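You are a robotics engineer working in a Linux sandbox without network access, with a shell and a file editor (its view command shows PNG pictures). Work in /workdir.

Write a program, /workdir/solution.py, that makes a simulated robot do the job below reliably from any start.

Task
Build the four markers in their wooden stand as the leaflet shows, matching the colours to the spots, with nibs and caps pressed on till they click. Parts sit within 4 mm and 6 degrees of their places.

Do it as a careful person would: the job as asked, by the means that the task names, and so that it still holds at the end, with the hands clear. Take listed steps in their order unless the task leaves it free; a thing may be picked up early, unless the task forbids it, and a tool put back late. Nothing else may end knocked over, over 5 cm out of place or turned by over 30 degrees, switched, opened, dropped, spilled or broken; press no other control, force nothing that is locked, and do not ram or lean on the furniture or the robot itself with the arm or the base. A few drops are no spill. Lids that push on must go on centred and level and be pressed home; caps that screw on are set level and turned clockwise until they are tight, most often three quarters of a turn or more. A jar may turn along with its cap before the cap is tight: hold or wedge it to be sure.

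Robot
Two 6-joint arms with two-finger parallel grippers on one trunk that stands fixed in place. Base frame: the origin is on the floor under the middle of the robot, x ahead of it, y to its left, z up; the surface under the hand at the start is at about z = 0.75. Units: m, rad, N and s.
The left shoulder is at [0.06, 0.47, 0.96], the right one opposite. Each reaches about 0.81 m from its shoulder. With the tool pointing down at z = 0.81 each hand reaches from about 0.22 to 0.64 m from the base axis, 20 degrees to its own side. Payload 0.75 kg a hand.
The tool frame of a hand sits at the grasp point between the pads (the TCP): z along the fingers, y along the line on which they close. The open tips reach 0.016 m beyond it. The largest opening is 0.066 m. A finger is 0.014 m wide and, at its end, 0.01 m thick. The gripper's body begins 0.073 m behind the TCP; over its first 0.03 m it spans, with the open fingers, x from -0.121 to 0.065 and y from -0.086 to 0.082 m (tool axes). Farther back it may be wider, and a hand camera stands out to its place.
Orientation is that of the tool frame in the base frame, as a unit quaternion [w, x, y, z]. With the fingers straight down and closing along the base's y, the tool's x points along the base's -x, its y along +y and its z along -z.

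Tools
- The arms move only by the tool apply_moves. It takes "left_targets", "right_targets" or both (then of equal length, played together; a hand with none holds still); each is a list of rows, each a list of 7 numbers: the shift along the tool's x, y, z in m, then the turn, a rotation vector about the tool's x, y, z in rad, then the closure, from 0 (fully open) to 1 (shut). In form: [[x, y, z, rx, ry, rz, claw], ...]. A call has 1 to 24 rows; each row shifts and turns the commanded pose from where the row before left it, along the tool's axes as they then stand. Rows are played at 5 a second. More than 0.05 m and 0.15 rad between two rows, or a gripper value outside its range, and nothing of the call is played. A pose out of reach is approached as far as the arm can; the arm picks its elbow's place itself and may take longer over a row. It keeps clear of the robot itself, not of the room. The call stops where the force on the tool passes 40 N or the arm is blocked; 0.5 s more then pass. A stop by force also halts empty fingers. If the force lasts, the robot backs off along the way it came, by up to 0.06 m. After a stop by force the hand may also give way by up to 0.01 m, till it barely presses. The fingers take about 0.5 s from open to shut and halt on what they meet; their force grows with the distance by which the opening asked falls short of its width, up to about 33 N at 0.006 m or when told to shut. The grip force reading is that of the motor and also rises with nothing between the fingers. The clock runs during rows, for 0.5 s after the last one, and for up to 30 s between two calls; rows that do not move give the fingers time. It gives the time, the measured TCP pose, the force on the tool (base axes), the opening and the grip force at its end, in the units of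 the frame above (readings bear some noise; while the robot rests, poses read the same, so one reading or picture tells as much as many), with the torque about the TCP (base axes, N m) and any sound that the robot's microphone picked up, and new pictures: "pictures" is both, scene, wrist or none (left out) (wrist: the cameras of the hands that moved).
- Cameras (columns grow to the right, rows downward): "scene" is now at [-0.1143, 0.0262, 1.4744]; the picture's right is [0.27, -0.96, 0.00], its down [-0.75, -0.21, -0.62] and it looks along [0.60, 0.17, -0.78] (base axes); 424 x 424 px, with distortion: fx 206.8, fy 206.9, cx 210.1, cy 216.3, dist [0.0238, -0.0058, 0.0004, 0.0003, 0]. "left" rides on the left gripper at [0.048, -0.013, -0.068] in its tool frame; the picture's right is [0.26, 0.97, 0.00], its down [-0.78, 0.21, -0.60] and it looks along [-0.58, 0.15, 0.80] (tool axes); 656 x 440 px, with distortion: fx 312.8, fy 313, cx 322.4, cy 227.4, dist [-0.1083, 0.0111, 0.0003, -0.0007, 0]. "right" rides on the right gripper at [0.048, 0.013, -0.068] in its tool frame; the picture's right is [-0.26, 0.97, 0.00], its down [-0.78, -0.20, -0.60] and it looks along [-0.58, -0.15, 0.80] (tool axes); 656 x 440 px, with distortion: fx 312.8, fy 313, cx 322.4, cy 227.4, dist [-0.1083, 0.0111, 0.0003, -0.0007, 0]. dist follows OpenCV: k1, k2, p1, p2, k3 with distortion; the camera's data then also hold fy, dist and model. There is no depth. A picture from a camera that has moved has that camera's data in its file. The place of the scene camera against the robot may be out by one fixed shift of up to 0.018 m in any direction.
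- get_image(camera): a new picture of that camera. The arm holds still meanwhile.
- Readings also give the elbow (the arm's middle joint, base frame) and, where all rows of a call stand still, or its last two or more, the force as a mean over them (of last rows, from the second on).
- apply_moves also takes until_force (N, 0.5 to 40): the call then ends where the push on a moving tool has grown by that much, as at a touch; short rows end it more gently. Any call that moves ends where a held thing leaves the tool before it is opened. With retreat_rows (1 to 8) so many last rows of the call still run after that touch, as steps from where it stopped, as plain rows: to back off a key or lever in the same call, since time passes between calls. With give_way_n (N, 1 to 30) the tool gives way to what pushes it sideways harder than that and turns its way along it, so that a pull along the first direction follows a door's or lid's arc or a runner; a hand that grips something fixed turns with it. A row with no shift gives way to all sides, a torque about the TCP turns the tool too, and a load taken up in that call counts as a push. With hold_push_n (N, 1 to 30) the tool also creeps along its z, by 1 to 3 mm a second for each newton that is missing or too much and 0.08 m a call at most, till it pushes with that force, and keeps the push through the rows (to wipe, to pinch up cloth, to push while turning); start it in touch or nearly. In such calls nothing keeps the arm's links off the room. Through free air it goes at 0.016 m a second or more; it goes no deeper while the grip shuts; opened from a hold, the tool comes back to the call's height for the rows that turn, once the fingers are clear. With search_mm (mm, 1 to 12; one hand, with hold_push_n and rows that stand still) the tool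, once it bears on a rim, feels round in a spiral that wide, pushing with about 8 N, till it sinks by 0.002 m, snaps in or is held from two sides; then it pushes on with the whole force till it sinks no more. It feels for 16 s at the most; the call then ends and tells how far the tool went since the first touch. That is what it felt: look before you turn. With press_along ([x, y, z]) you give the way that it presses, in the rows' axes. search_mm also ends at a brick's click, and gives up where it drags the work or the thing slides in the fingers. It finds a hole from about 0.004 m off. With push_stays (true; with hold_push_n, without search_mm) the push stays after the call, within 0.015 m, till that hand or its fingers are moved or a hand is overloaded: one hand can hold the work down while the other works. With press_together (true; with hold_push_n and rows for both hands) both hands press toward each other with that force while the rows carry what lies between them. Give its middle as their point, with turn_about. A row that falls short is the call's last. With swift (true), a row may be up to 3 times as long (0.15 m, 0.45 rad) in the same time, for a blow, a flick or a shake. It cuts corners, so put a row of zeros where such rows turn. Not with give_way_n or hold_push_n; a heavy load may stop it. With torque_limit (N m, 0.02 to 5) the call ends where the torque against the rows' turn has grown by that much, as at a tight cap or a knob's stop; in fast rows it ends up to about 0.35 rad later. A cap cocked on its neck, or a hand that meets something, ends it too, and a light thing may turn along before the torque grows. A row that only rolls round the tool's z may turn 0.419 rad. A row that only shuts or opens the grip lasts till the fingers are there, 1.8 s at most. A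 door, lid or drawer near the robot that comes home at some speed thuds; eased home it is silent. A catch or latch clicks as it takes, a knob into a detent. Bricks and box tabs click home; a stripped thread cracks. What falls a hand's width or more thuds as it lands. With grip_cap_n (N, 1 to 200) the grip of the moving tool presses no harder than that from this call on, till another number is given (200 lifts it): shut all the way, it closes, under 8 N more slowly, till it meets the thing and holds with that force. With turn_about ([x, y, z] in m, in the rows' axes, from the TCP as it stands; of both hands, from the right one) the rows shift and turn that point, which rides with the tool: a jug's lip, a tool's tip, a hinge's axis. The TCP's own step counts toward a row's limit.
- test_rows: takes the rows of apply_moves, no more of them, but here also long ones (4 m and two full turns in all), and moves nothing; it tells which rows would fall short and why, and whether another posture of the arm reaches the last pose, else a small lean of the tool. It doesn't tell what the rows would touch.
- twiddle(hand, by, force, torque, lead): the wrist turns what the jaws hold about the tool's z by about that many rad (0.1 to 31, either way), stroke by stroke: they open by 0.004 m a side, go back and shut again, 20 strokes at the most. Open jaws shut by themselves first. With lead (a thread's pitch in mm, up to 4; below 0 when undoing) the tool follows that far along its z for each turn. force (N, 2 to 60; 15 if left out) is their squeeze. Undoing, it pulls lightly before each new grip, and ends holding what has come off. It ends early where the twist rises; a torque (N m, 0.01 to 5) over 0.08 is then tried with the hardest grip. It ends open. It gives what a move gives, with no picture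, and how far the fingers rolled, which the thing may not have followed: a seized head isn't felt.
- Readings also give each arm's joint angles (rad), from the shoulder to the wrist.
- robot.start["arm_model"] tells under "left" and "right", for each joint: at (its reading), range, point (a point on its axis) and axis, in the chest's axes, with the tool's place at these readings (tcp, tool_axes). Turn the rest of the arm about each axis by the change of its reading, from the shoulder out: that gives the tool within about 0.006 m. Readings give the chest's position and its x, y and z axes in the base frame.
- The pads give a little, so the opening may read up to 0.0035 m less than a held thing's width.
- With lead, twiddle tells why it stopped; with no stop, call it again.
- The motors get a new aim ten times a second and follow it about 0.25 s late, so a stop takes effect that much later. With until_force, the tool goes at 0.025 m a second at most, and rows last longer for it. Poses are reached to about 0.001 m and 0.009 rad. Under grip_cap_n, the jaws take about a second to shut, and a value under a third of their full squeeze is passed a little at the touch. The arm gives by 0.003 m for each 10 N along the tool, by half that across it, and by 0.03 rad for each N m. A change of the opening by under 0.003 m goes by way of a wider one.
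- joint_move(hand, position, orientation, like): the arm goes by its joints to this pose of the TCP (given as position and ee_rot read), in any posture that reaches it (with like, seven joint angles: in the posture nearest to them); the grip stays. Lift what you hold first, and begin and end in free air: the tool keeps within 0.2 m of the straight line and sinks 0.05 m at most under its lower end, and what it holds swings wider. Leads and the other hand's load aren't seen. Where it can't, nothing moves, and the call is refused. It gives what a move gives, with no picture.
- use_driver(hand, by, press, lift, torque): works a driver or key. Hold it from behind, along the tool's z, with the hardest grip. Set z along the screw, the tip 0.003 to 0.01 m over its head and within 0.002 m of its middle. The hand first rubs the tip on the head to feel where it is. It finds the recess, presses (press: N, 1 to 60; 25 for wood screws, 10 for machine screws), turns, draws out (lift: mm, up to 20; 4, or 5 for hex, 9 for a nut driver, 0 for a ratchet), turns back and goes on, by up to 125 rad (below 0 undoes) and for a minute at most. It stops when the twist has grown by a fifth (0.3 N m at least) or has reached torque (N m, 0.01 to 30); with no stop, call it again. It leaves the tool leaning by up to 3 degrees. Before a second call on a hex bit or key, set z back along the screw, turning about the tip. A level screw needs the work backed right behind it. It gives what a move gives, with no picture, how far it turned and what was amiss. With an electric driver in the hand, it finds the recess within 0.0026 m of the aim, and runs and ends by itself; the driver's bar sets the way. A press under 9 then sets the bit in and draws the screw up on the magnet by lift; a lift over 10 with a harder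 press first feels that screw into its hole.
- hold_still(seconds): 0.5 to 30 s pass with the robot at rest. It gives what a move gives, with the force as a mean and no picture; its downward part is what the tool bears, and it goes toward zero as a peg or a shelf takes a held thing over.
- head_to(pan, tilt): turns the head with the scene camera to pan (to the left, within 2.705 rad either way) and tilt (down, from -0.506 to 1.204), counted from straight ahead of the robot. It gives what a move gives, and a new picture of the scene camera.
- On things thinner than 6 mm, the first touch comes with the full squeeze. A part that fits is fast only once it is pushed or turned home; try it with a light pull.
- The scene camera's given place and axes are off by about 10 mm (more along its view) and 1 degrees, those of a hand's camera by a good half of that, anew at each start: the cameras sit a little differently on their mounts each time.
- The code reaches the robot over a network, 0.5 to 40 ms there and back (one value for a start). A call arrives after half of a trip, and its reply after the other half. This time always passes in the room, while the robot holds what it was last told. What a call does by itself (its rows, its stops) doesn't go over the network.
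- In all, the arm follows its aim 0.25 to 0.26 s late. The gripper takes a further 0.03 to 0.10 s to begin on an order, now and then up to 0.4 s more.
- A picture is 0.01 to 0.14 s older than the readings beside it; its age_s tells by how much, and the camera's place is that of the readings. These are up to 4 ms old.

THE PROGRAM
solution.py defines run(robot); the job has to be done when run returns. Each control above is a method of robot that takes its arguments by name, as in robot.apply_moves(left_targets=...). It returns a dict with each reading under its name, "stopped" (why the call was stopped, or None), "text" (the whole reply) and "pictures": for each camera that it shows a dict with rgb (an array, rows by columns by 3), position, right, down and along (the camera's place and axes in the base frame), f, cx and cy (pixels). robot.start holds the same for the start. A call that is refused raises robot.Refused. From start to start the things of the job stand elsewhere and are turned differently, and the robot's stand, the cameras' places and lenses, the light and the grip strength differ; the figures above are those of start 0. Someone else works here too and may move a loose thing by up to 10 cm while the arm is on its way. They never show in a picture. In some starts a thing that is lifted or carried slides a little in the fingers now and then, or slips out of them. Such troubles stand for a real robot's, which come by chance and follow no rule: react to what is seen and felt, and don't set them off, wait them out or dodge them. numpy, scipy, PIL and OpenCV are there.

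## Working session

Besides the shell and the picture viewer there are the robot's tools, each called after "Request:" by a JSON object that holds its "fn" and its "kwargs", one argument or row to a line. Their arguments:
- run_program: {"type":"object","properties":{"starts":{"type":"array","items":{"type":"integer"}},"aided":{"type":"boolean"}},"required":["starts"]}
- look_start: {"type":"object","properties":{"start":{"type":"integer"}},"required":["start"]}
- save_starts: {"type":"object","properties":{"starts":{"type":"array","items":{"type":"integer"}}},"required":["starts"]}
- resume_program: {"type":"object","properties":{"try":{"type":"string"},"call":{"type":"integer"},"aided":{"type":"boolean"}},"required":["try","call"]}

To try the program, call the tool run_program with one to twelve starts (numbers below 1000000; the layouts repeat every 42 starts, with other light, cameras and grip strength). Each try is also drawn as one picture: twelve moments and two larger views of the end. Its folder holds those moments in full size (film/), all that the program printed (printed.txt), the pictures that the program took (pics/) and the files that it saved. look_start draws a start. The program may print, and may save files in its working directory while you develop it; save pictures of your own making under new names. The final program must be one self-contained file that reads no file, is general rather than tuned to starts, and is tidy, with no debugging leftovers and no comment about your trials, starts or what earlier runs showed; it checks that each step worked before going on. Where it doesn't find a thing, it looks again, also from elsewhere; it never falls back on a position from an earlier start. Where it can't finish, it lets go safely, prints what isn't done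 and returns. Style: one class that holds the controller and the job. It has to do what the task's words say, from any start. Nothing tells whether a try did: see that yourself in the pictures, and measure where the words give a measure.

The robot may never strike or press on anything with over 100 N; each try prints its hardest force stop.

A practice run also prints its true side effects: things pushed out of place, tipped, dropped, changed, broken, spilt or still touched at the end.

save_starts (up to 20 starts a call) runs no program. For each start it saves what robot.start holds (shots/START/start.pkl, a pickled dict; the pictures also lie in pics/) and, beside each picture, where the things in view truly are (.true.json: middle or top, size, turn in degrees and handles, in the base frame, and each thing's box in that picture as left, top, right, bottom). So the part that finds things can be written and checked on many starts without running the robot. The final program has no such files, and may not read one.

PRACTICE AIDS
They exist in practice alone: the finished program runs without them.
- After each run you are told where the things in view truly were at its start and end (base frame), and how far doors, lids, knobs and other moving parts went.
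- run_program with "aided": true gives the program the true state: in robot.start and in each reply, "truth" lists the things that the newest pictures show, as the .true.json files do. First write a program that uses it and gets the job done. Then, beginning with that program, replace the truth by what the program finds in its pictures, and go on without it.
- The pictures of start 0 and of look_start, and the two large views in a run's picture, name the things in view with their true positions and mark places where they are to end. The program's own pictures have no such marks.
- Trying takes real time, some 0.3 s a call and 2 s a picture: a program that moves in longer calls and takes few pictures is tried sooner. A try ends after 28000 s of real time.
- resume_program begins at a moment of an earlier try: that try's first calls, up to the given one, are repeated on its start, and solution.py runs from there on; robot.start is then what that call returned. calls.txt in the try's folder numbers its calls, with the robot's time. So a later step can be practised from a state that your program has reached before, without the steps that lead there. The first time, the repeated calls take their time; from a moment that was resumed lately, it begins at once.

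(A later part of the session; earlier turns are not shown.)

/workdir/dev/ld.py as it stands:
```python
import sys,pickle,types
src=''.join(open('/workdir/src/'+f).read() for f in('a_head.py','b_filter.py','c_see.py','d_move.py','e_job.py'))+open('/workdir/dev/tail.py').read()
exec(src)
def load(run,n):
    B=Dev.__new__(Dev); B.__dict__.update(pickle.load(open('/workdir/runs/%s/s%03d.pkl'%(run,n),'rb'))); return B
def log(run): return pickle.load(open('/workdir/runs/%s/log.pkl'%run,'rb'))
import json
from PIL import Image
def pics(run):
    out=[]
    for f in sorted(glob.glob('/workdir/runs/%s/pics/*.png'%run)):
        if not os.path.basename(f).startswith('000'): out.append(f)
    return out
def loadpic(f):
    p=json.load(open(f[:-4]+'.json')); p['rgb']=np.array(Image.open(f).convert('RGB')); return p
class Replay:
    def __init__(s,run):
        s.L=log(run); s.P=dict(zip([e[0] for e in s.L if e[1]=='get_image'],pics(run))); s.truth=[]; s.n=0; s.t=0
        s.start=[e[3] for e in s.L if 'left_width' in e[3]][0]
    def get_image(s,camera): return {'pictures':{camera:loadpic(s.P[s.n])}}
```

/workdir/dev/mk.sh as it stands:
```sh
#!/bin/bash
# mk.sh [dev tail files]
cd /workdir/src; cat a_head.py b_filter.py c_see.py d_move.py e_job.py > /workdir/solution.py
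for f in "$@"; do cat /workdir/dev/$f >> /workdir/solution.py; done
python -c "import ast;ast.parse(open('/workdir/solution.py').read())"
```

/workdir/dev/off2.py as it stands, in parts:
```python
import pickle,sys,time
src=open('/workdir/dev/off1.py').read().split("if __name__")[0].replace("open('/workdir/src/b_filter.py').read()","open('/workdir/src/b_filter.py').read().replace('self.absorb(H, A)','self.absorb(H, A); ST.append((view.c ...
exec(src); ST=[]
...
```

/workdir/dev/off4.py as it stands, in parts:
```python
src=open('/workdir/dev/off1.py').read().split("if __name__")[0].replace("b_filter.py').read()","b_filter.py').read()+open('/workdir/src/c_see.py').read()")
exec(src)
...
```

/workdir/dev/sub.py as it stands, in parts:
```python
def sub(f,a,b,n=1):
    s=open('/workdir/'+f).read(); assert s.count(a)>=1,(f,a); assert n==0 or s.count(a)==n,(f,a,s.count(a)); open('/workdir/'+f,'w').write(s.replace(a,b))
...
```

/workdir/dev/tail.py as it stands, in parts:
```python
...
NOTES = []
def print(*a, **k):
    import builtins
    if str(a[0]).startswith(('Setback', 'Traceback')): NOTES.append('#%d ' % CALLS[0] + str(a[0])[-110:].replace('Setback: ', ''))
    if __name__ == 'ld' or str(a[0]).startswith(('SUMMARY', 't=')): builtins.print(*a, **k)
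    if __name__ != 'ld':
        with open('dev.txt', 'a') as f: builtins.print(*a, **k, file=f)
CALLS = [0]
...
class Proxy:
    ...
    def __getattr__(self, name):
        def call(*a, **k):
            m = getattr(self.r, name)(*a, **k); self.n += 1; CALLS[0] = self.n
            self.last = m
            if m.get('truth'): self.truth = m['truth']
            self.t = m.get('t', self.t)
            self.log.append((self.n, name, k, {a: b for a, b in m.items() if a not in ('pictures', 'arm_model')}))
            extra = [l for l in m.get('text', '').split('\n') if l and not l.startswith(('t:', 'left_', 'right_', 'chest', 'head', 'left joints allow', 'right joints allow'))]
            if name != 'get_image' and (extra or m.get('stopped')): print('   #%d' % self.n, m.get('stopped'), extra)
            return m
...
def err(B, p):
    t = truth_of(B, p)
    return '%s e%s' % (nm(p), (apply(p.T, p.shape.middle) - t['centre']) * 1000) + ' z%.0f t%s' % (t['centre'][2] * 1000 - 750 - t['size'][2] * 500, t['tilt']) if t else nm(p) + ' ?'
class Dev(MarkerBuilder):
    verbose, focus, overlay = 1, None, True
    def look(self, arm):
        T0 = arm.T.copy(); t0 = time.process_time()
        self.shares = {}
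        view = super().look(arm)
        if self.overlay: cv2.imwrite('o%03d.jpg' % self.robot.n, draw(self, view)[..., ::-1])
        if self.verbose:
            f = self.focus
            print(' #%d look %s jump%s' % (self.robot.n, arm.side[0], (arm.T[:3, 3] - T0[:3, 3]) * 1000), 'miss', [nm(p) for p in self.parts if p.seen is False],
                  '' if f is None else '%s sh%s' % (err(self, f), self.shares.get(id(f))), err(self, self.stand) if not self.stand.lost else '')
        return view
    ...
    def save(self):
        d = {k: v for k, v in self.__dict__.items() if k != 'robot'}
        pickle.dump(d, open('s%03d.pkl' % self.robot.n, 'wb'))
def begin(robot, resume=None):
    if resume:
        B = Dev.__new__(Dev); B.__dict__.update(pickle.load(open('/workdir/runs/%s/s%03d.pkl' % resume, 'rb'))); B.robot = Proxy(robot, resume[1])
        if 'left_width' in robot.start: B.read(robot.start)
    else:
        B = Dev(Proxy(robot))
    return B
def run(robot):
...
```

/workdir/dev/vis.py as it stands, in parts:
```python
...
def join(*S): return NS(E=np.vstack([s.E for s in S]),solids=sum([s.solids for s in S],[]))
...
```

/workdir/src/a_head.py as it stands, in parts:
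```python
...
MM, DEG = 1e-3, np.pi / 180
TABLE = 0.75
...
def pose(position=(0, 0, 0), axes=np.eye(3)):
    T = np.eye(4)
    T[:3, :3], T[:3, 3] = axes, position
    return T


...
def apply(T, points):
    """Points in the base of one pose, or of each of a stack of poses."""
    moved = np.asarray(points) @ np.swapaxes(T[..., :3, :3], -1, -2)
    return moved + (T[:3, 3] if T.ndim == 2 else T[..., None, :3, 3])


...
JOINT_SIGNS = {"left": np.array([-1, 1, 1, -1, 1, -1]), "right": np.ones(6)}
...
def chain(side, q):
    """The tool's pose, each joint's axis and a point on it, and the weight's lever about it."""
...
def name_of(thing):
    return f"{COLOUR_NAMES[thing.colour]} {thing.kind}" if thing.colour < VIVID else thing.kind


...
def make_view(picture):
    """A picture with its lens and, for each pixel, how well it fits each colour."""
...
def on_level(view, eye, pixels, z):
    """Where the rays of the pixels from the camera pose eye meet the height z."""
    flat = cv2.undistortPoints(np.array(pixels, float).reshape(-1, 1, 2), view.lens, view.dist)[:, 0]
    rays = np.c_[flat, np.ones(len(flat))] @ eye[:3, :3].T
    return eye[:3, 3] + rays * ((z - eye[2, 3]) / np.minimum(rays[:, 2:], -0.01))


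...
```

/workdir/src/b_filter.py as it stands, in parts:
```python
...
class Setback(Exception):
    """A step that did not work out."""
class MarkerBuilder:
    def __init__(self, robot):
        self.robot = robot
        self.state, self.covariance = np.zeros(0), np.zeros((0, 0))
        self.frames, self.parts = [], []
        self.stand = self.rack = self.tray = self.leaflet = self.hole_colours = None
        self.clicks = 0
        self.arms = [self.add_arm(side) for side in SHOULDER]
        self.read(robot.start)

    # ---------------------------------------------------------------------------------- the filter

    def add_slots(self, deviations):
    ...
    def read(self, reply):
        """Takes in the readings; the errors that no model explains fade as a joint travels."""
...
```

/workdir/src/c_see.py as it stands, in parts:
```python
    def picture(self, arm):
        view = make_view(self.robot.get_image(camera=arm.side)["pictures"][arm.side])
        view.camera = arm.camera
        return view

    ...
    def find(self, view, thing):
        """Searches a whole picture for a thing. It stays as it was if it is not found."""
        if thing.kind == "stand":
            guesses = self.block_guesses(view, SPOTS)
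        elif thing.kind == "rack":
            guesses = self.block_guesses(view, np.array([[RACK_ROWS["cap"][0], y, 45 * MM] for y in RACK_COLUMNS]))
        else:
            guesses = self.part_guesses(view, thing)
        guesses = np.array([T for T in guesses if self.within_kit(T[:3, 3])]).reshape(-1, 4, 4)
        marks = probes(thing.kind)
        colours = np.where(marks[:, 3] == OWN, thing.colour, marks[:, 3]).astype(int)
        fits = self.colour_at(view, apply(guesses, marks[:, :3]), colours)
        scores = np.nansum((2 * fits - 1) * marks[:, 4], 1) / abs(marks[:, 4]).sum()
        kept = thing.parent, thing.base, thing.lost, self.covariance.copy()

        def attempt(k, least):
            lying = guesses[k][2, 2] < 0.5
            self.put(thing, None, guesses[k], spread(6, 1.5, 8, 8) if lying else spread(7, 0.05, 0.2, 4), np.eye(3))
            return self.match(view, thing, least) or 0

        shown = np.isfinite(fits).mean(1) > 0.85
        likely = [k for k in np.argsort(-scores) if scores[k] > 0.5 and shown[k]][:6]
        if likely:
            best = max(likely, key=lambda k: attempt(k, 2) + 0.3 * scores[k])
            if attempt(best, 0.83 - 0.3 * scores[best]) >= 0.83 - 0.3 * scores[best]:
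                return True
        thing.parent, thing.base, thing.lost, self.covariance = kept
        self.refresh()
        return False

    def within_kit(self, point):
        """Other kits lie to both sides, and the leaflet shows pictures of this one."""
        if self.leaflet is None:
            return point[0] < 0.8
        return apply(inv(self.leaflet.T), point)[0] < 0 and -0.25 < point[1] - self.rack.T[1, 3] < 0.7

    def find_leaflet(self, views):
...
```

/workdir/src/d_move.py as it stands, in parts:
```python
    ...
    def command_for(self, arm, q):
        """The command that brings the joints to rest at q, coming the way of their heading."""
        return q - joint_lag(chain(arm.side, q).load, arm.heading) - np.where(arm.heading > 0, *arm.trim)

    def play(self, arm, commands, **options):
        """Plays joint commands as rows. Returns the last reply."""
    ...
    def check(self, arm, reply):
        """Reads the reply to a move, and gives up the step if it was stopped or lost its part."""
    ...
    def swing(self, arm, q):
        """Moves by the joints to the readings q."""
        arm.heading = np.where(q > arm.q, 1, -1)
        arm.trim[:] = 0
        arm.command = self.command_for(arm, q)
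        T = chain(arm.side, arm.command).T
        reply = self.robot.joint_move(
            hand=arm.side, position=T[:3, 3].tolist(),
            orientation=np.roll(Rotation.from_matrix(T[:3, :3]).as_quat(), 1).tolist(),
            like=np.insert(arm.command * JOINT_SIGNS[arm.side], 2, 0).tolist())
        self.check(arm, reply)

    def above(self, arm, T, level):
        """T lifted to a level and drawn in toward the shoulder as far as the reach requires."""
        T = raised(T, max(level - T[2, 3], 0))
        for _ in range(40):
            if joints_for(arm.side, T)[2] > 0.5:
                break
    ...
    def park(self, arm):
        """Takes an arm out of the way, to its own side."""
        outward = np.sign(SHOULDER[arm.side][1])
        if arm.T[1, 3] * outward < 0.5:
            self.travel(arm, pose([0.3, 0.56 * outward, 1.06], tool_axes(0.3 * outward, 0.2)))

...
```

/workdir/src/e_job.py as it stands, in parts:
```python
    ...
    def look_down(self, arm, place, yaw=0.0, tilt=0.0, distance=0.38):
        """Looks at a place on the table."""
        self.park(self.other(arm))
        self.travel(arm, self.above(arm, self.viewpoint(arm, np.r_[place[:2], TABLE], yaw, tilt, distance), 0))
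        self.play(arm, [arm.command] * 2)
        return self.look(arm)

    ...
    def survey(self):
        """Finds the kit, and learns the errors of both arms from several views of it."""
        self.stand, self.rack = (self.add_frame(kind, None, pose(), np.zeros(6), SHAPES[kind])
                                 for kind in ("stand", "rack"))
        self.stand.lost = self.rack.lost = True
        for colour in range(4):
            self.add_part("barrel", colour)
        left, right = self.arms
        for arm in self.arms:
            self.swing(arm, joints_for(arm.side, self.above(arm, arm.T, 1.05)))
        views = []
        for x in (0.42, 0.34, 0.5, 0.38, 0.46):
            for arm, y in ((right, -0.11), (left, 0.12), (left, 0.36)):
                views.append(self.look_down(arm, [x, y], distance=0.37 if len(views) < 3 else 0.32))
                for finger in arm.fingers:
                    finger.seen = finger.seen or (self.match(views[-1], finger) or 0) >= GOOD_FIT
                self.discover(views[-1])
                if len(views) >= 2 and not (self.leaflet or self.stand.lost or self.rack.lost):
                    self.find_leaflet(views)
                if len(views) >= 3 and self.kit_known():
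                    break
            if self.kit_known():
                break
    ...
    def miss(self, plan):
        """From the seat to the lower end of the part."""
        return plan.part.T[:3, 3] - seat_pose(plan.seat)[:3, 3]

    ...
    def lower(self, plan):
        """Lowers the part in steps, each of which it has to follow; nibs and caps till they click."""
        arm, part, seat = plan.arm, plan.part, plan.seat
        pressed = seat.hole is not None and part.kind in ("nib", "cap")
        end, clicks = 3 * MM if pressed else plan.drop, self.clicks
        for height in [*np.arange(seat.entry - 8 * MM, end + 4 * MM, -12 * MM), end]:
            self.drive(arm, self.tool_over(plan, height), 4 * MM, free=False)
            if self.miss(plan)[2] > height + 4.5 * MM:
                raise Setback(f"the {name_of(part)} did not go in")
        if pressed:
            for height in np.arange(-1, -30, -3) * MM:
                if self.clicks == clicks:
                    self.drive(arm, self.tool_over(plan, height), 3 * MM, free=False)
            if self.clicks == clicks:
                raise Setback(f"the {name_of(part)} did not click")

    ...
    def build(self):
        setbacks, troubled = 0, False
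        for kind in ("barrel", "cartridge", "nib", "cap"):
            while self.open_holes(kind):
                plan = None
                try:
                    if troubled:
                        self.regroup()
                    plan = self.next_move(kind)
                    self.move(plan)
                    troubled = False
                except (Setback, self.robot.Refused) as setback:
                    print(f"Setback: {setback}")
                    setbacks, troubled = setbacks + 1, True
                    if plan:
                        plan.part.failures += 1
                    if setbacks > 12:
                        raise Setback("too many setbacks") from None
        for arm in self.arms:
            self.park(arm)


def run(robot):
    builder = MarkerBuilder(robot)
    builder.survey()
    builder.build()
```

```bash
cd /workdir/dev; cat > q1.py <<'E'
import pickle,numpy as np
L=pickle.load(open('/workdir/lay.pkl','rb'))
for s,T in L.items():
    st=[t for t in T if 'stand' in t['name']][0]
    c=np.array([t['centre'] for t in T if 'cartridge' in t['name']]).mean(0)
    b=np.array([t['centre'] for t in T if 'barrel' in t['name']])
    print(s,'cart %.2f %.2f'%tuple(c[:2]),'stand %.2f %.2f %4.0f'%(*st['centre'][:2],st['yaw']),'barrels %.2f %.2f..%.2f'%(b[:,0].mean(),b[:,1].min(),b[:,1].max()))
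E
python q1.py; python - <<'E'
from PIL import Image
ims=[Image.open('/workdir/shots/%d/pics/000_scene.png'%s).convert('RGB').crop((100,110,400,310)).resize((600,400),Image.LANCZOS) for s in (1,6,13,22)]
W=Image.new('RGB',(1200,800))
for i,im in enumerate(ims): W.paste(im,(i%2*600,i//2*400))
W.save('/tmp/m.png')
E
```

```text
0 cart 0.52 -0.08 stand 0.46 0.14  144 barrels 0.46 0.33..0.47
1 cart 0.37 -0.03 stand 0.36 0.21   16 barrels 0.31 0.38..0.52
2 cart 0.52 -0.08 stand 0.50 0.11  166 barrels 0.46 0.33..0.47
3 cart 0.42 -0.18 stand 0.37 0.09 -123 barrels 0.36 0.23..0.37
4 cart 0.42 -0.13 stand 0.36 0.12   93 barrels 0.36 0.28..0.42
5 cart 0.42 -0.13 stand 0.37 0.11   45 barrels 0.36 0.28..0.44
6 cart 0.57 -0.13 stand 0.56 0.09  165 barrels 0.51 0.28..0.42
7 cart 0.37 -0.18 stand 0.34 0.08  -27 barrels 0.31 0.23..0.38
8 cart 0.42 -0.08 stand 0.35 0.15   -1 barrels 0.36 0.33..0.47
9 cart 0.42 -0.08 stand 0.39 0.14   28 barrels 0.36 0.33..0.47
10 cart 0.37 -0.18 stand 0.34 0.06   45 barrels 0.31 0.21..0.38
11 cart 0.42 -0.13 stand 0.40 0.05  -14 barrels 0.36 0.28..0.42
12 cart 0.42 -0.18 stand 0.48 0.05   91 barrels 0.36 0.23..0.38
13 cart 0.47 -0.13 stand 0.45 0.10  -27 barrels 0.41 0.27..0.41
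14 cart 0.52 -0.08 stand 0.52 0.16 -110 barrels 0.46 0.33..0.47
15 cart 0.42 -0.03 stand 0.29 0.23 -104 barrels 0.36 0.38..0.52
16 cart 0.42 -0.13 stand 0.39 0.12   52 barrels 0.36 0.27..0.42
17 cart 0.47 -0.18 stand 0.43 0.05  -47 barrels 0.41 0.23..0.37
18 cart 0.42 -0.08 stand 0.36 0.16  -74 barrels 0.36 0.32..0.47
19 cart 0.42 -0.13 stand 0.35 0.08 -168 barrels 0.36 0.28..0.43
20 cart 0.47 -0.23 stand 0.50 0.02  -63 barrels 0.41 0.17..0.32
21 cart 0.42 -0.13 stand 0.41 0.11  108 barrels 0.36 0.28..0.43
22 cart 0.52 -0.08 stand 0.48 0.16  148 barrels 0.46 0.33..0.48
23 cart 0.47 -0.23 stand 0.47 0.00   55 barrels 0.41 0.17..0.32
24 cart 0.52 -0.18 stand 0.46 0.12  -10 barrels 0.46 0.22..0.38
25 cart 0.37 -0.13 stand 0.35 0.12    4 barrels 0.31 0.27..0.43
26 cart 0.57 -0.18 stand 0.54 0.05  156 barrels 0.51 0.22..0.38
27 cart 0.52 -0.13 stand 0.46 0.19    5 barrels 0.46 0.29..0.41
28 cart 0.47 -0.18 stand 0.43 0.06   20 barrels 0.41 0.22..0.38
29 cart 0.42 -0.23 stand 0.36 0.04   23 barrels 0.36 0.17..0.31
30 cart 0.42 -0.18 stand 0.38 0.06  100 barrels 0.36 0.23..0.37
31 cart 0.42 -0.13 stand 0.36 0.12  150 barrels 0.36 0.27..0.42
32 cart 0.52 -0.08 stand 0.48 0.18   48 barrels 0.46 0.33..0.47
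33 cart 0.42 -0.13 stand 0.29 0.10 -110 barrels 0.36 0.28..0.42
34 cart 0.42 -0.18 stand 0.34 0.13  164 barrels 0.36 0.23..0.38
35 cart 0.42 -0.03 stand 0.35 0.21  109 barrels 0.36 0.38..0.53
36 cart 0.42 -0.08 stand 0.36 0.13  -22 barrels 0.36 0.33..0.48
37 cart 0.52 -0.18 stand 0.47 0.07  -12 barrels 0.46 0.23..0.36
38 cart 0.57 -0.23 stand 0.57 -0.00  138 barrels 0.51 0.17..0.33
39 cart 0.57 -0.13 stand 0.58 0.12  -66 barrels 0.51 0.27..0.42
40 cart 0.42 -0.18 stand 0.35 0.05  147 barrels 0.36 0.22..0.38
41 cart 0.42 -0.03 stand 0.39 0.21   69 barrels 0.36 0.38..0.52
```

View /tmp/m.png

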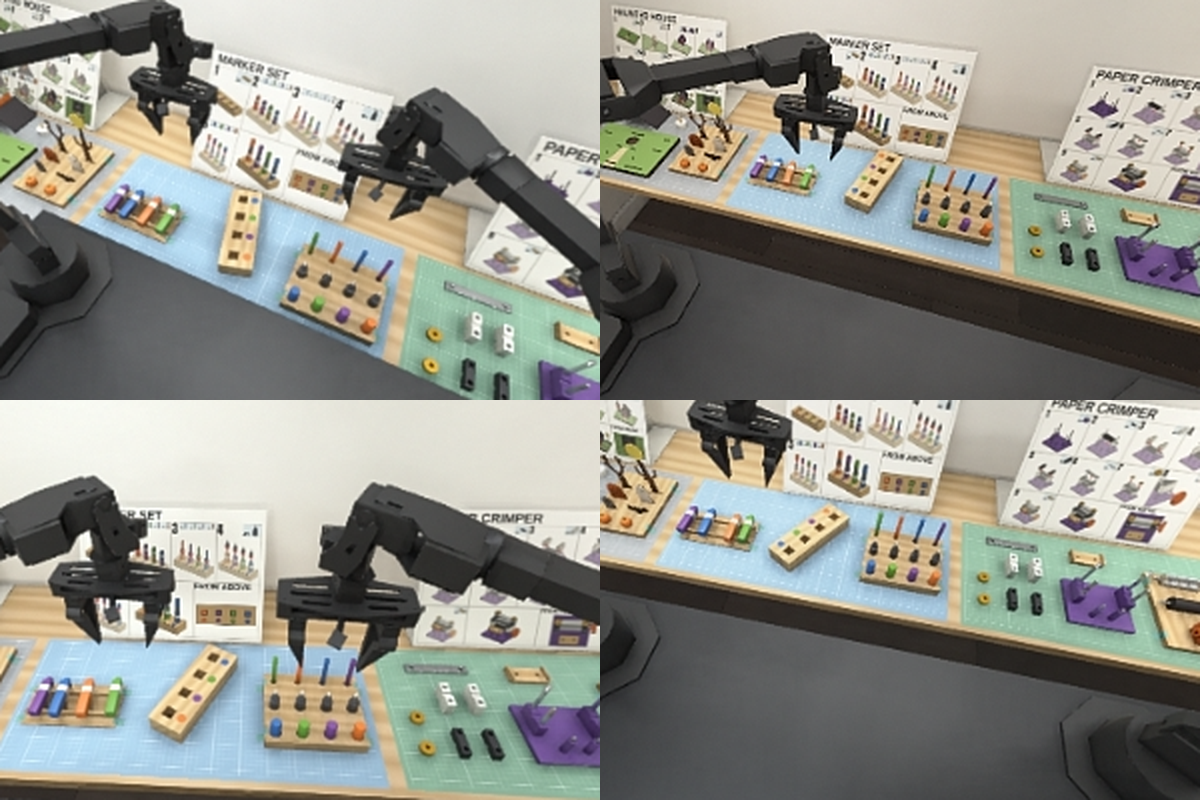

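Request:
{"fn": "save_starts", "kwargs": {
  "starts": [42,43,44,45,46,47,48,49,50,51,52,53,54,55,56,57,58,59,60,61]
}}

```text
shots/42: start.pkl, pics/000_scene.true.json, pics/000_right.true.json, pics/000_left.true.json
shots/43: start.pkl, pics/000_scene.true.json, pics/000_right.true.json, pics/000_left.true.json
shots/44: start.pkl, pics/000_scene.true.json, pics/000_right.true.json, pics/000_left.true.json
shots/45: start.pkl, pics/000_scene.true.json, pics/000_right.true.json, pics/000_left.true.json
shots/46: start.pkl, pics/000_scene.true.json, pics/000_right.true.json, pics/000_left.true.json
shots/47: start.pkl, pics/000_scene.true.json, pics/000_right.true.json, pics/000_left.true.json
shots/48: start.pkl, pics/000_scene.true.json, pics/000_right.true.json, pics/000_left.true.json
shots/49: start.pkl, pics/000_scene.true.json, pics/000_right.true.json, pics/000_left.true.json
shots/50: start.pkl, pics/000_scene.true.json, pics/000_right.true.json, pics/000_left.true.json
shots/51: start.pkl, pics/000_scene.true.json, pics/000_right.true.json, pics/000_left.true.json
shots/52: start.pkl, pics/000_scene.true.json, pics/000_right.true.json, pics/000_left.true.json
shots/53: start.pkl, pics/000_scene.true.json, pics/000_right.true.json, pics/000_left.true.json
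shots/54: start.pkl, pics/000_scene.true.json, pics/000_right.true.json, pics/000_left.true.json
shots/55: start.pkl, pics/000_scene.true.json, pics/000_right.true.json, pics/000_left.true.json
shots/56: start.pkl, pics/000_scene.true.json, pics/000_right.true.json, pics/000_left.true.json
shots/57: start.pkl, pics/000_scene.true.json, pics/000_right.true.json, pics/000_left.true.json
shots/58: start.pkl, pics/000_scene.true.json, pics/000_right.true.json, pics/000_left.true.json
shots/59: start.pkl, pics/000_scene.true.json, pics/000_right.true.json, pics/000_left.true.json
shots/60: start.pkl, pics/000_scene.true.json, pics/000_right.true.json, pics/000_left.true.json
shots/61: start.pkl, pics/000_scene.true.json, pics/000_right.true.json, pics/000_left.true.json
```

```bash
cd /workdir/dev; cat > q2.py <<'E'
from ld import *
import json
for s in range(62):
    try: d=pickle.load(open('/workdir/shots/%d/start.pkl'%s,'rb'))
    except Exception: continue
    T=json.load(open('/workdir/shots/%d/pics/000_scene.true.json'%s))['things']
    c=np.array([t['centre'] for t in T if 'cartridge' in t['name']]).mean(0)-[.06,0,0]
    p=d['pictures']['scene']; v=make_view(p)
    eye=pose(p['position'],np.c_[p['right'],p['down'],p['along']])
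    hue,sat,val=cv2.split(cv2.cvtColor(v.image,cv2.COLOR_RGB2HSV))
    m=(abs(hue-208)<22)&(sat>.1)&(val>.35)
    m=cv2.morphologyEx(m.astype(np.uint8),cv2.MORPH_OPEN,np.ones((3,3)))
    P=on_level(v,eye,np.argwhere(m)[:,::-1],TABLE)
    lo,hi=np.percentile(P[:,:2],[2,98],axis=0)
    print(s,len(P),'lo',(lo-c[:2])*1000,'hi',(hi-c[:2])*1000,'hsv %.0f %.2f %.2f'%(np.median(hue[m>0]),np.median(sat[m>0]),np.median(val[m>0])), np.round(d['head pan, tilt'],2).tolist())
E
python q2.py
```

```text
0 5202 lo [-107.2 -123.3] hi [224.6 602.2] hsv 205 0.24 0.90 [0.28, 0.9]
1 4361 lo [-125.2 -95.6] hi [132.6 564.4] hsv 204 0.23 0.88 [0.45, 0.93]
2 6119 lo [-137.6 -118.8] hi [176.6 577.0] hsv 209 0.24 0.89 [0.18, 0.75]
3 4581 lo [-139.6 -115.0] hi [172.5 577.0] hsv 212 0.21 0.80 [0.23, 0.77]
4 7074 lo [-143.1 -88.3] hi [173.1 604.6] hsv 209 0.18 0.91 [0.14, 0.88]
5 5770 lo [-149.9 -97.2] hi [163.6 599.9] hsv 207 0.25 0.70 [0.15, 0.99]
6 3001 lo [-135.0 -108.7] hi [164.7 555.0] hsv 202 0.20 0.83 [0.3, 0.92]
7 5121 lo [-95.3 -101.8] hi [179.3 583.3] hsv 204 0.15 0.81 [0.17, 1.1]
8 7907 lo [-126.0 -118.7] hi [203.3 594.1] hsv 203 0.23 0.87 [0.18, 1.1]
9 14939 lo [-598.5 -91.4] hi [200.1 586.0] hsv 218 0.11 0.39 [0.3, 1.01]
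10 3795 lo [-104.1 -89.2] hi [161.0 578.6] hsv 204 0.26 0.82 [0.08, 1.1]
11 7645 lo [-139.1 -111.7] hi [193.1 588.3] hsv 205 0.24 0.92 [0.12, 0.98]
12 6813 lo [-123.6 -68.2] hi [195.0 615.0] hsv 203 0.20 0.93 [-0.0, 0.81]
13 7448 lo [-140.5 -121.5] hi [173.7 570.3] hsv 204 0.25 0.90 [0.06, 0.74]
14 3664 lo [-136.1 -92.9] hi [176.4 593.5] hsv 209 0.24 0.91 [0.23, 0.76]
15 4794 lo [-995.7 -124.5] hi [208.9 588.4] hsv 208 0.24 0.69 [0.39, 1.15]
16 8615 lo [-143.2 -126.7] hi [189.9 590.2] hsv 204 0.25 0.89 [0.17, 0.84]
17 5248 lo [-144.2 -109.6] hi [152.8 565.8] hsv 204 0.19 0.91 [0.18, 0.83]
18 5048 lo [-142.4 -96.7] hi [173.2 600.4] hsv 200 0.16 0.91 [0.15, 1.04]
19 3956 lo [-151.9 -103.7] hi [166.3 598.3] hsv 203 0.22 0.67 [0.32, 0.93]
20 7156 lo [-148.2 -100.0] hi [171.3 597.0] hsv 208 0.23 0.91 [-0.02, 1.0]
21 6655 lo [-139.4 -81.6] hi [175.4 611.9] hsv 207 0.21 0.89 [0.14, 1.04]
22 3743 lo [-123.4 -88.5] hi [202.2 608.9] hsv 201 0.21 0.90 [0.2, 1.04]
23 6040 lo [-145.0 -76.9] hi [170.5 615.3] hsv 204 0.18 0.81 [-0.09, 0.69]
24 4279 lo [-141.3 -129.9] hi [176.5 563.1] hsv 203 0.26 0.90 [0.0, 1.07]
25 4344 lo [-88.6 -91.0] hi [183.4 586.8] hsv 211 0.23 0.81 [0.18, 0.98]
26 3925 lo [-135.3 -72.0] hi [161.7 611.3] hsv 206 0.24 0.88 [0.13, 0.65]
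27 3649 lo [-132.7 -88.7] hi [166.0 575.2] hsv 200 0.12 0.86 [0.23, 1.01]
28 7667 lo [-148.0 -109.0] hi [168.0 596.0] hsv 213 0.27 0.83 [0.02, 0.87]
29 4490 lo [-138.5 -97.9] hi [175.6 580.3] hsv 195 0.18 0.88 [-0.08, 0.79]
30 6597 lo [-125.1 -105.6] hi [197.1 593.4] hsv 210 0.25 0.65 [0.0, 1.08]
31 8895 lo [-138.6 -114.9] hi [195.8 613.3] hsv 210 0.28 0.74 [0.11, 0.84]
32 3460 lo [-131.6 -90.3] hi [174.0 586.9] hsv 192 0.15 0.92 [0.17, 0.91]
33 6317 lo [-148.3 -104.7] hi [174.5 611.8] hsv 211 0.25 0.88 [0.1, 0.9]
34 3357 lo [-124.4 -105.3] hi [184.6 576.6] hsv 206 0.20 0.81 [0.05, 1.12]
35 1566 lo [-122.6 -103.4] hi [180.8 567.9] hsv 201 0.16 0.95 [0.2, 1.17]
36 7923 lo [-123.2 -120.6] hi [208.0 590.6] hsv 206 0.23 0.91 [0.26, 1.12]
37 3946 lo [-147.4 -78.2] hi [158.7 601.2] hsv 200 0.23 0.85 [0.08, 1.02]
38 3595 lo [-128.1 -80.2] hi [180.6 600.5] hsv 209 0.25 0.93 [-0.04, 0.62]
39 3562 lo [-140.4 -94.3] hi [169.1 580.4] hsv 211 0.19 0.85 [0.03, 0.73]
40 4421 lo [-122.9 -101.5] hi [199.6 578.0] hsv 209 0.20 0.78 [-0.06, 0.85]
41 7492 lo [-156.9 -112.2] hi [154.9 578.1] hsv 206 0.27 0.83 [0.31, 0.9]
42 4695 lo [-968.1 -104.9] hi [196.5 602.6] hsv 207 0.27 0.84 [0.23, 1.07]
43 2466 lo [-63.1 -89.9] hi [197.1 570.7] hsv 207 0.12 0.91 [0.28, 0.96]
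44 4424 lo [-148.3 -107.2] hi [162.5 575.8] hsv 203 0.19 0.92 [0.14, 0.92]
45 5515 lo [-133.6 -93.3] hi [189.3 616.8] hsv 209 0.21 0.69 [-0.03, 0.88]
46 4450 lo [-148.6 -89.2] hi [161.2 598.4] hsv 203 0.18 0.85 [0.22, 0.79]
47 5016 lo [-567.7 -122.2] hi [175.8 575.5] hsv 208 0.30 0.72 [0.25, 0.9]
48 3339 lo [-100.7 -97.2] hi [225.4 597.2] hsv 211 0.25 0.85 [-0.02, 0.98]
49 3805 lo [-90.2 -113.9] hi [180.9 552.8] hsv 204 0.22 0.82 [0.16, 1.15]
50 4824 lo [-134.7 -90.2] hi [184.2 603.1] hsv 211 0.17 0.82 [0.15, 1.05]
51 3163 lo [-140.3 -90.6] hi [159.1 592.6] hsv 193 0.11 0.80 [0.31, 1.02]
52 3728 lo [-90.3 -83.4] hi [176.5 584.6] hsv 207 0.25 0.86 [0.06, 1.15]
53 4775 lo [-135.2 -96.3] hi [198.9 604.5] hsv 210 0.26 0.75 [0.27, 0.93]
54 6032 lo [-152.6 -97.1] hi [162.5 580.6] hsv 209 0.28 0.92 [0.11, 0.72]
55 4577 lo [-127.6 -73.6] hi [188.7 610.6] hsv 203 0.21 0.78 [0.12, 0.86]
56 4271 lo [-1018.3 -71.0] hi [188.1 620.8] hsv 207 0.20 0.84 [0.33, 1.08]
57 3552 lo [-131.2 -98.3] hi [180.6 593.3] hsv 200 0.17 0.83 [0.41, 0.83]
58 4317 lo [-114.3 -103.5] hi [209.4 583.7] hsv 203 0.17 0.76 [0.29, 0.89]
59 5391 lo [-119.3 -117.1] hi [202.7 594.5] hsv 205 0.27 0.73 [0.11, 0.87]
60 3483 lo [-157.4 -76.7] hi [148.4 600.4] hsv 209 0.20 0.84 [0.31, 1.1]
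61 6282 lo [-134.9 -110.2] hi [183.7 592.7] hsv 206 0.28 0.72 [0.13, 0.81]
```

```bash
cd /workdir/dev; cat > q3.py <<'E'
from ld import *
L=log('019_start0')
np.set_printoptions(formatter={'float':'{:.3f}'.format})
for n,name,k,m in L:
    if 144<=n<=156 or 298<=n<=306:
        side=k.get('hand') or k.get('camera') or [a for a in k if 'targets' in a][0][:-8]
        print(n,name,side,'t',m.get('t'),np.array(m.get(side+'_position',[]))*1000,np.array(m.get(side+'_joint angles',[])),m.get(side+'_force'), np.array(k.get('like',[])), len(k.get(side+'_targets',[])))
E
python q3.py; sed -n 146,160p ../runs/019_start0/calls.txt | cut -c1-250
```

```text
144 apply_moves left t 210.2 [472.900 365.500 779.200] [0.180 0.845 0.000 1.292 0.143 1.494 0.218] [-14.9, 3.0, 4.5] [] 2
145 apply_moves left t 213.3 [471.700 364.700 826.300] [0.180 0.759 0.000 1.283 0.145 1.588 0.230] [-1.6, -0.4, -8.2] [] 12
146 get_image left t None [] [] None [] 0
147 apply_moves left t 216.2 [470.200 367.800 970.000] [0.176 0.588 0.000 1.087 0.155 1.950 0.271] [0.5, 0.1, -6.7] [] 8
148 joint_move left t 218.2 [589.700 335.000 955.200] [0.442 0.459 0.000 1.415 -0.665 1.002 0.941] [13.3, -6.8, 0.5] [0.443 0.421 0.000 1.418 -0.673 0.996 0.946] 0
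149 apply_moves left t 221.6 [534.400 409.800 1021.100] [0.377 0.703 0.000 0.824 -0.712 1.997 0.873] [-16.7, 6.6, -3.6] [] 14
150 apply_moves right t 222.6 [295.700 -557.800 1057.600] [-0.387 -0.482 0.000 2.054 0.040 1.382 -0.012] [4.4, -0.7, -0.1] [] 2
151 joint_move left t 224.5 [632.600 303.700 1017.100] [0.539 0.527 0.000 1.281 -1.094 1.026 1.241] [18.0, -10.1, -0.1] [0.543 0.477 0.000 1.286 -1.108 1.021 1.248] 0
152 joint_move left t 226.5 [517.400 96.500 970.600] [0.703 0.353 0.000 1.742 -1.388 0.052 1.524] [10.4, -9.4, -6.5] [0.706 0.306 0.000 1.745 -1.484 0.048 1.617] 0
153 apply_moves left t 228.2 [517.500 97.700 919.200] [0.705 0.442 0.000 1.785 -2.566 0.124 2.700] [3.3, -0.8, 4.3] [] 6
154 joint_move right t 229.7 [474.100 -347.200 1004.400] [0.209 -0.003 0.000 1.836 0.222 0.890 -0.236] [-10.2, -1.8, -2.0] [0.212 -0.004 0.000 1.822 0.231 0.883 -0.245] 0
155 joint_move right t 231.1 [436.900 -33.300 896.400] [0.805 0.475 0.000 1.620 0.414 0.396 -0.471] [-9.4, -9.1, 2.5] [0.808 0.471 0.000 1.603 0.415 0.390 -0.473] 0
156 apply_moves right t 232.0 [436.500 -33.400 896.700] [0.805 0.476 0.000 1.616 0.414 0.394 -0.471] [-7.6, -8.4, 3.1] [] 2
298 get_image left t None [] [] None [] 0
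299 apply_moves right t 432.1 [483.300 114.900 935.300] [0.869 0.885 0.000 0.869 0.564 0.525 -0.602] [2.0, 2.9, 4.5] [] 7
300 get_image left t None [] [] None [] 0
301 apply_moves right t 435.0 [484.700 113.900 923.800] [0.867 0.892 0.000 0.899 0.614 0.485 -0.654] [3.4, 1.7, 5.2] [] 5
302 apply_moves right t 437.0 [483.200 113.500 911.900] [0.869 0.902 0.000 0.920 0.642 0.456 -0.686] [3.5, 1.6, 4.0] [] 7
303 apply_moves right t 438.7 [482.600 114.300 899.800] [0.871 0.916 0.000 0.930 0.675 0.438 -0.728] [1.8, 1.1, 4.4] [] 6
304 apply_moves right t 440.7 [484.200 113.000 893.100] [0.867 0.927 0.000 0.942 0.728 0.417 -0.784] [2.8, 2.1, 5.1] [] 7
305 apply_moves left t 442.9 [339.800 180.700 980.400] [0.906 -0.161 0.000 2.187 -0.457 0.497 0.792] [0.8, -0.5, -9.4] [] 8
306 apply_moves left t 443.8 [340.300 180.400 981.200] [0.906 -0.162 0.000 2.187 -0.457 0.497 0.792] [0.6, -1.6, -8.3] [] 2
146 213.3 s get_image
147 216.2 s apply_moves
148 218.2 s joint_move
149 221.6 s apply_moves
150 222.6 s apply_moves
151 224.5 s joint_move
152 226.5 s joint_move
153 228.2 s apply_moves
154 229.7 s joint_move
155 231.1 s joint_move
156 232.0 s apply_moves
157 232.0 s get_image
158 232.8 s get_image
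159 235.9 s apply_moves
160 235.9 s get_image
```

```bash
cd /workdir; cat dev/sub.py; python - <<'E'
import sys; sys.path.insert(0,'dev')
from sub import *
sub('src/d_move.py','''        arm.trim[:] = 0
        arm.command = self.command_for(arm, q)
        T = chain(arm.side, arm.command).T
        reply = self.robot.joint_move(
            hand=arm.side, position=T[:3, 3].tolist(),
            orientation=np.roll(Rotation.from_matrix(T[:3, :3]).as_quat(), 1).tolist(),
            like=np.insert(arm.command * JOINT_SIGNS[arm.side], 2, 0).tolist())
        self.check(arm, reply)
''','''        arm.trim[:] = 0
        command = self.command_for(arm, q)
        T = chain(arm.side, command).T
        try:
            reply = self.robot.joint_move(
                hand=arm.side, position=T[:3, 3].tolist(),
                orientation=np.roll(Rotation.from_matrix(T[:3, :3]).as_quat(), 1).tolist(),
                like=np.insert(command * JOINT_SIGNS[arm.side], 2, 0).tolist())
        except self.robot.Refused:
            self.play(arm, np.linspace(arm.command, command, 8)[1:])
        else:
            arm.command = command
            self.check(arm, reply)
''')
sub('src/b_filter.py','''        self.read(robot.start)
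''','''        self.read(robot.start)
        for arm in self.arms:
            arm.command = self.command_for(arm, arm.q)
''')
sub('src/c_see.py','''        shown = np.isfinite(fits).mean(1) > 0.85
''','''        shown = np.isfinite(fits[:, marks[:, 4] > 0]).mean(1) > 0.75
''')
sub('src/c_see.py','''    def within_kit(self, point):
        """Other kits lie to both sides, and the leaflet shows pictures of this one."""
        if self.leaflet is None:
            return point[0] < 0.8
        return apply(inv(self.leaflet.T), point)[0] < 0 and -0.25 < point[1] - self.rack.T[1, 3] < 0.7
''','''    def find_mat(self, picture):
        """The corners of the kit's pale blue mat, roughly, from the head's picture."""
        view = make_view(picture)
        bright = view.image.max(2) > 0.5
        red, green, blue = cv2.split(view.image / np.median(view.image[bright], 0))
        bluish = cv2.morphologyEx((bright & (red < 0.88 * blue) & (green < blue) & (red < green)).astype(np.uint8),
                                  cv2.MORPH_OPEN, np.ones((3, 3)))
        eye = pose(picture["position"], np.c_[picture["right"], picture["down"], picture["along"]])
        points = on_level(view, eye, np.argwhere(bluish)[:, ::-1], TABLE)[:, :2] if bluish.any() else np.zeros((0, 2))
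        points = points[(points[:, 0] > 0.1) & (norm(points, axis=1) < 1)]
        return np.percentile(points, [2, 98], axis=0) if len(points) > 500 else None

    def within_kit(self, point):
        """Other kits lie to both sides, and the leaflet shows pictures of this one."""
        near_mat = np.all((point[:2] > self.mat[0] - 0.12) & (point[:2] < self.mat[1] + 0.06))
        return near_mat and (self.leaflet is None or apply(inv(self.leaflet.T), point)[0] < 0)
''')
sub('src/b_filter.py','self.stand = self.rack =','self.mat = self.stand = self.rack =')
sub('src/e_job.py','''        views = []
        for x in (0.42, 0.34, 0.5, 0.38, 0.46):
            for arm, y in ((right, -0.11), (left, 0.12), (left, 0.36)):
                views.append(self.look_down(arm, [x, y], distance=0.37 if len(views) < 3 else 0.32))
''','''            self.park(arm)
        for pan, tilt in ((0.15, 0.9), (0.5, 0.8), (-0.2, 1.0)):
            if self.mat is None:
                self.mat = self.find_mat(self.robot.head_to(pan=pan, tilt=tilt)["pictures"]["scene"])
        if self.mat is None:
            raise Setback("the kit's mat was not found")
        views, middle = [], self.mat.mean(0)
        for shift, distance in ((-0.02, 0.36), (-0.02, 0.3), (-0.07, 0.34), (0.04, 0.34), (-0.04, 0.27)):
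            for arm, y in ((right, self.mat[0, 1] + 0.11), (left, middle[1]), (left, self.mat[1, 1] - 0.12)):
                views.append(self.look_down(arm, [middle[0] + shift, y], distance=distance))
''')
sub('src/e_job.py','''            if self.miss(plan)[2] > height + 4.5 * MM:
                raise Setback(f"the {name_of(part)} did not go in")
''','''            if self.miss(plan)[2] > height + 4.5 * MM:
                if self.miss(plan)[2] < seat.entry - 25 * MM:
                    break
                raise Setback(f"the {name_of(part)} did not go in")
''')
# dev tail
sub('dev/tail.py','''            m = getattr(self.r, name)(*a, **k); self.n += 1; CALLS[0] = self.n
''','''            try: m = getattr(self.r, name)(*a, **k)
            except self.Refused as e:
                self.log.append((self.n, 'refused', k, str(e))); print('   refused after #%d' % self.n, e); NOTES.append('#%d refused' % self.n); raise
            self.n += 1; CALLS[0] = self.n
''')
sub('dev/tail.py',"verbose, focus, overlay = 1, None, True","verbose, focus, overlay, saving = 1, None, False, True")
sub('dev/tail.py',"        d = {k: v for k, v in self.__dict__.items() if k != 'robot'}\n","        if not self.saving: return\n        d = {k: v for k, v in self.__dict__.items() if k != 'robot'}\n")
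sub('dev/tail.py',"if self.overlay: cv2.imwrite('o%03d.jpg'","if self.overlay and self.overlay(self.robot.n): cv2.imwrite('/tmp/o%03d.jpg'")
sub('dev/tail.py',"        B = Dev(Proxy(robot))\n","        B = Dev(Proxy(robot)); B.robot.log.append((0, 'start', {}, {a: b for a, b in robot.start.items() if a not in ('pictures', 'arm_model')}))\n")
E
cat > dev/ld.py <<'E'
import sys,pickle,types,os
OWN_CODE=os.environ.get('CODE')
if OWN_CODE: src=open('/workdir/runs/%s/solution.py'%OWN_CODE).read()
else: src=''.join(open('/workdir/src/'+f).read() for f in('a_head.py','b_filter.py','c_see.py','d_move.py','e_job.py'))+open('/workdir/dev/tail.py').read()
open('/tmp/all.py','w').write(src)
exec(compile(src,'/tmp/all.py','exec'))
def load(run,n):
    B=Dev.__new__(Dev); B.__dict__.update(pickle.load(open('/workdir/runs/%s/s%03d.pkl'%(run,n),'rb'))); return B
def log(run): return pickle.load(open('/workdir/runs/%s/log.pkl'%run,'rb'))
import json
from PIL import Image
def pics(run):
    return [f for f in sorted(glob.glob('/workdir/runs/%s/pics/*.png'%run),key=lambda f:int(os.path.basename(f).split('_')[0])) if not os.path.basename(f).startswith('000')]
def picmap(run):
    n=[e[0] for e in log(run) if e[1] in('get_image','head_to')]; P=pics(run)
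    return dict(zip(n[::-1],P[::-1]))
def loadpic(f):
    p=json.load(open(f[:-4]+'.json')); p['rgb']=np.array(Image.open(f).convert('RGB')); return p
class End(BaseException): pass
class Fake:
    class Refused(Exception): pass
    def __init__(s,run,n0=0,n1=10**9):
        L=log(run); s.P=picmap(run); s.n1=n1
        s.start=[e[3] for e in L if e[1]!='refused' and 'left_width' in e[3]][0]
        s.L=[e for e in L if e[0]>n0 or (e[0]==n0 and e[1]=='refused')]
    def __getattr__(s,name):
        def call(**k):
            if not s.L or s.L[0][0]>s.n1: raise End()
            n,nm_,k0,m=s.L.pop(0)
            if nm_=='refused': raise s.Refused(m)
            if nm_!=name: print('DIVERGED at',n,nm_,name); raise End()
            m=dict(m)
            if n in s.P: m['pictures']={k.get('camera','scene'):loadpic(s.P[n])}
            return m
        return call
E
cat > dev/rp.py <<'E'
# rp.py run from to [overlay calls]: replays a run (CODE=run uses its own code)
from ld import *
run,n0,n1=sys.argv[1],int(sys.argv[2]),int(sys.argv[3]); want=[int(a) for a in sys.argv[4:]]
F=Fake(run,n0,n1)
if n0: B=load(run,n0); B.robot=Proxy(F,n0)
else: B=Dev(Proxy(F))
B.saving=False; B.overlay=lambda n:n in want; B.verbose=int(os.environ.get('V',1))
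try:
    if not n0: B.survey()
    B.build()
except End: pass
E
cat > dev/q2.py <<'E'
from ld import *
R=[]
for s in range(62):
    d=pickle.load(open('/workdir/shots/%d/start.pkl'%s,'rb'))
    T=json.load(open('/workdir/shots/%d/pics/000_scene.true.json'%s))['things']
    c=np.array([t['centre'] for t in T if 'cartridge' in t['name']]).mean(0)-[.06,0,0]
    m=MarkerBuilder.find_mat(None,d['pictures']['scene'])
    if m is None: print(s,'none'); continue
    R.append(((m-c[:2])*1000).ravel())
R=np.array(R); print(R.min(0),np.median(R,0),R.max(0),R.argmin(0),R.argmax(0))
E
cd dev; python q2.py
```

```text
def sub(f,a,b,n=1):
    s=open('/workdir/'+f).read(); assert s.count(a)>=1,(f,a); assert n==0 or s.count(a)==n,(f,a,s.count(a)); open('/workdir/'+f,'w').write(s.replace(a,b))
def cut(f,a,b,new):
    s=open('/workdir/'+f).read(); i=s.index(a); j=s.index(b,i); open('/workdir/'+f,'w').write(s[:i]+new+s[j:])
[-154.0 -130.3 133.5 559.0] [-134.2 -107.2 181.6 596.2] [-69.1 -75.5 228.2 620.5] [60 24  1 49] [43 12 48 23]
```

```bash
cd /workdir; cat > dev/x1.py <<'E'
RESUME=None
def main(B):
    B.survey(); print('SURVEYED t=%.0f'%B.robot.t)
    NOTES.append('pics %d ' % sum(e[1]=='get_image' for e in B.robot.log) + ' '.join(err(B,p).split(' z')[0] for p in [B.stand]+B.parts[:4]))
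    B.save()
E
dev/mk.sh tail.py x1.py
```

```text
(no output)
```

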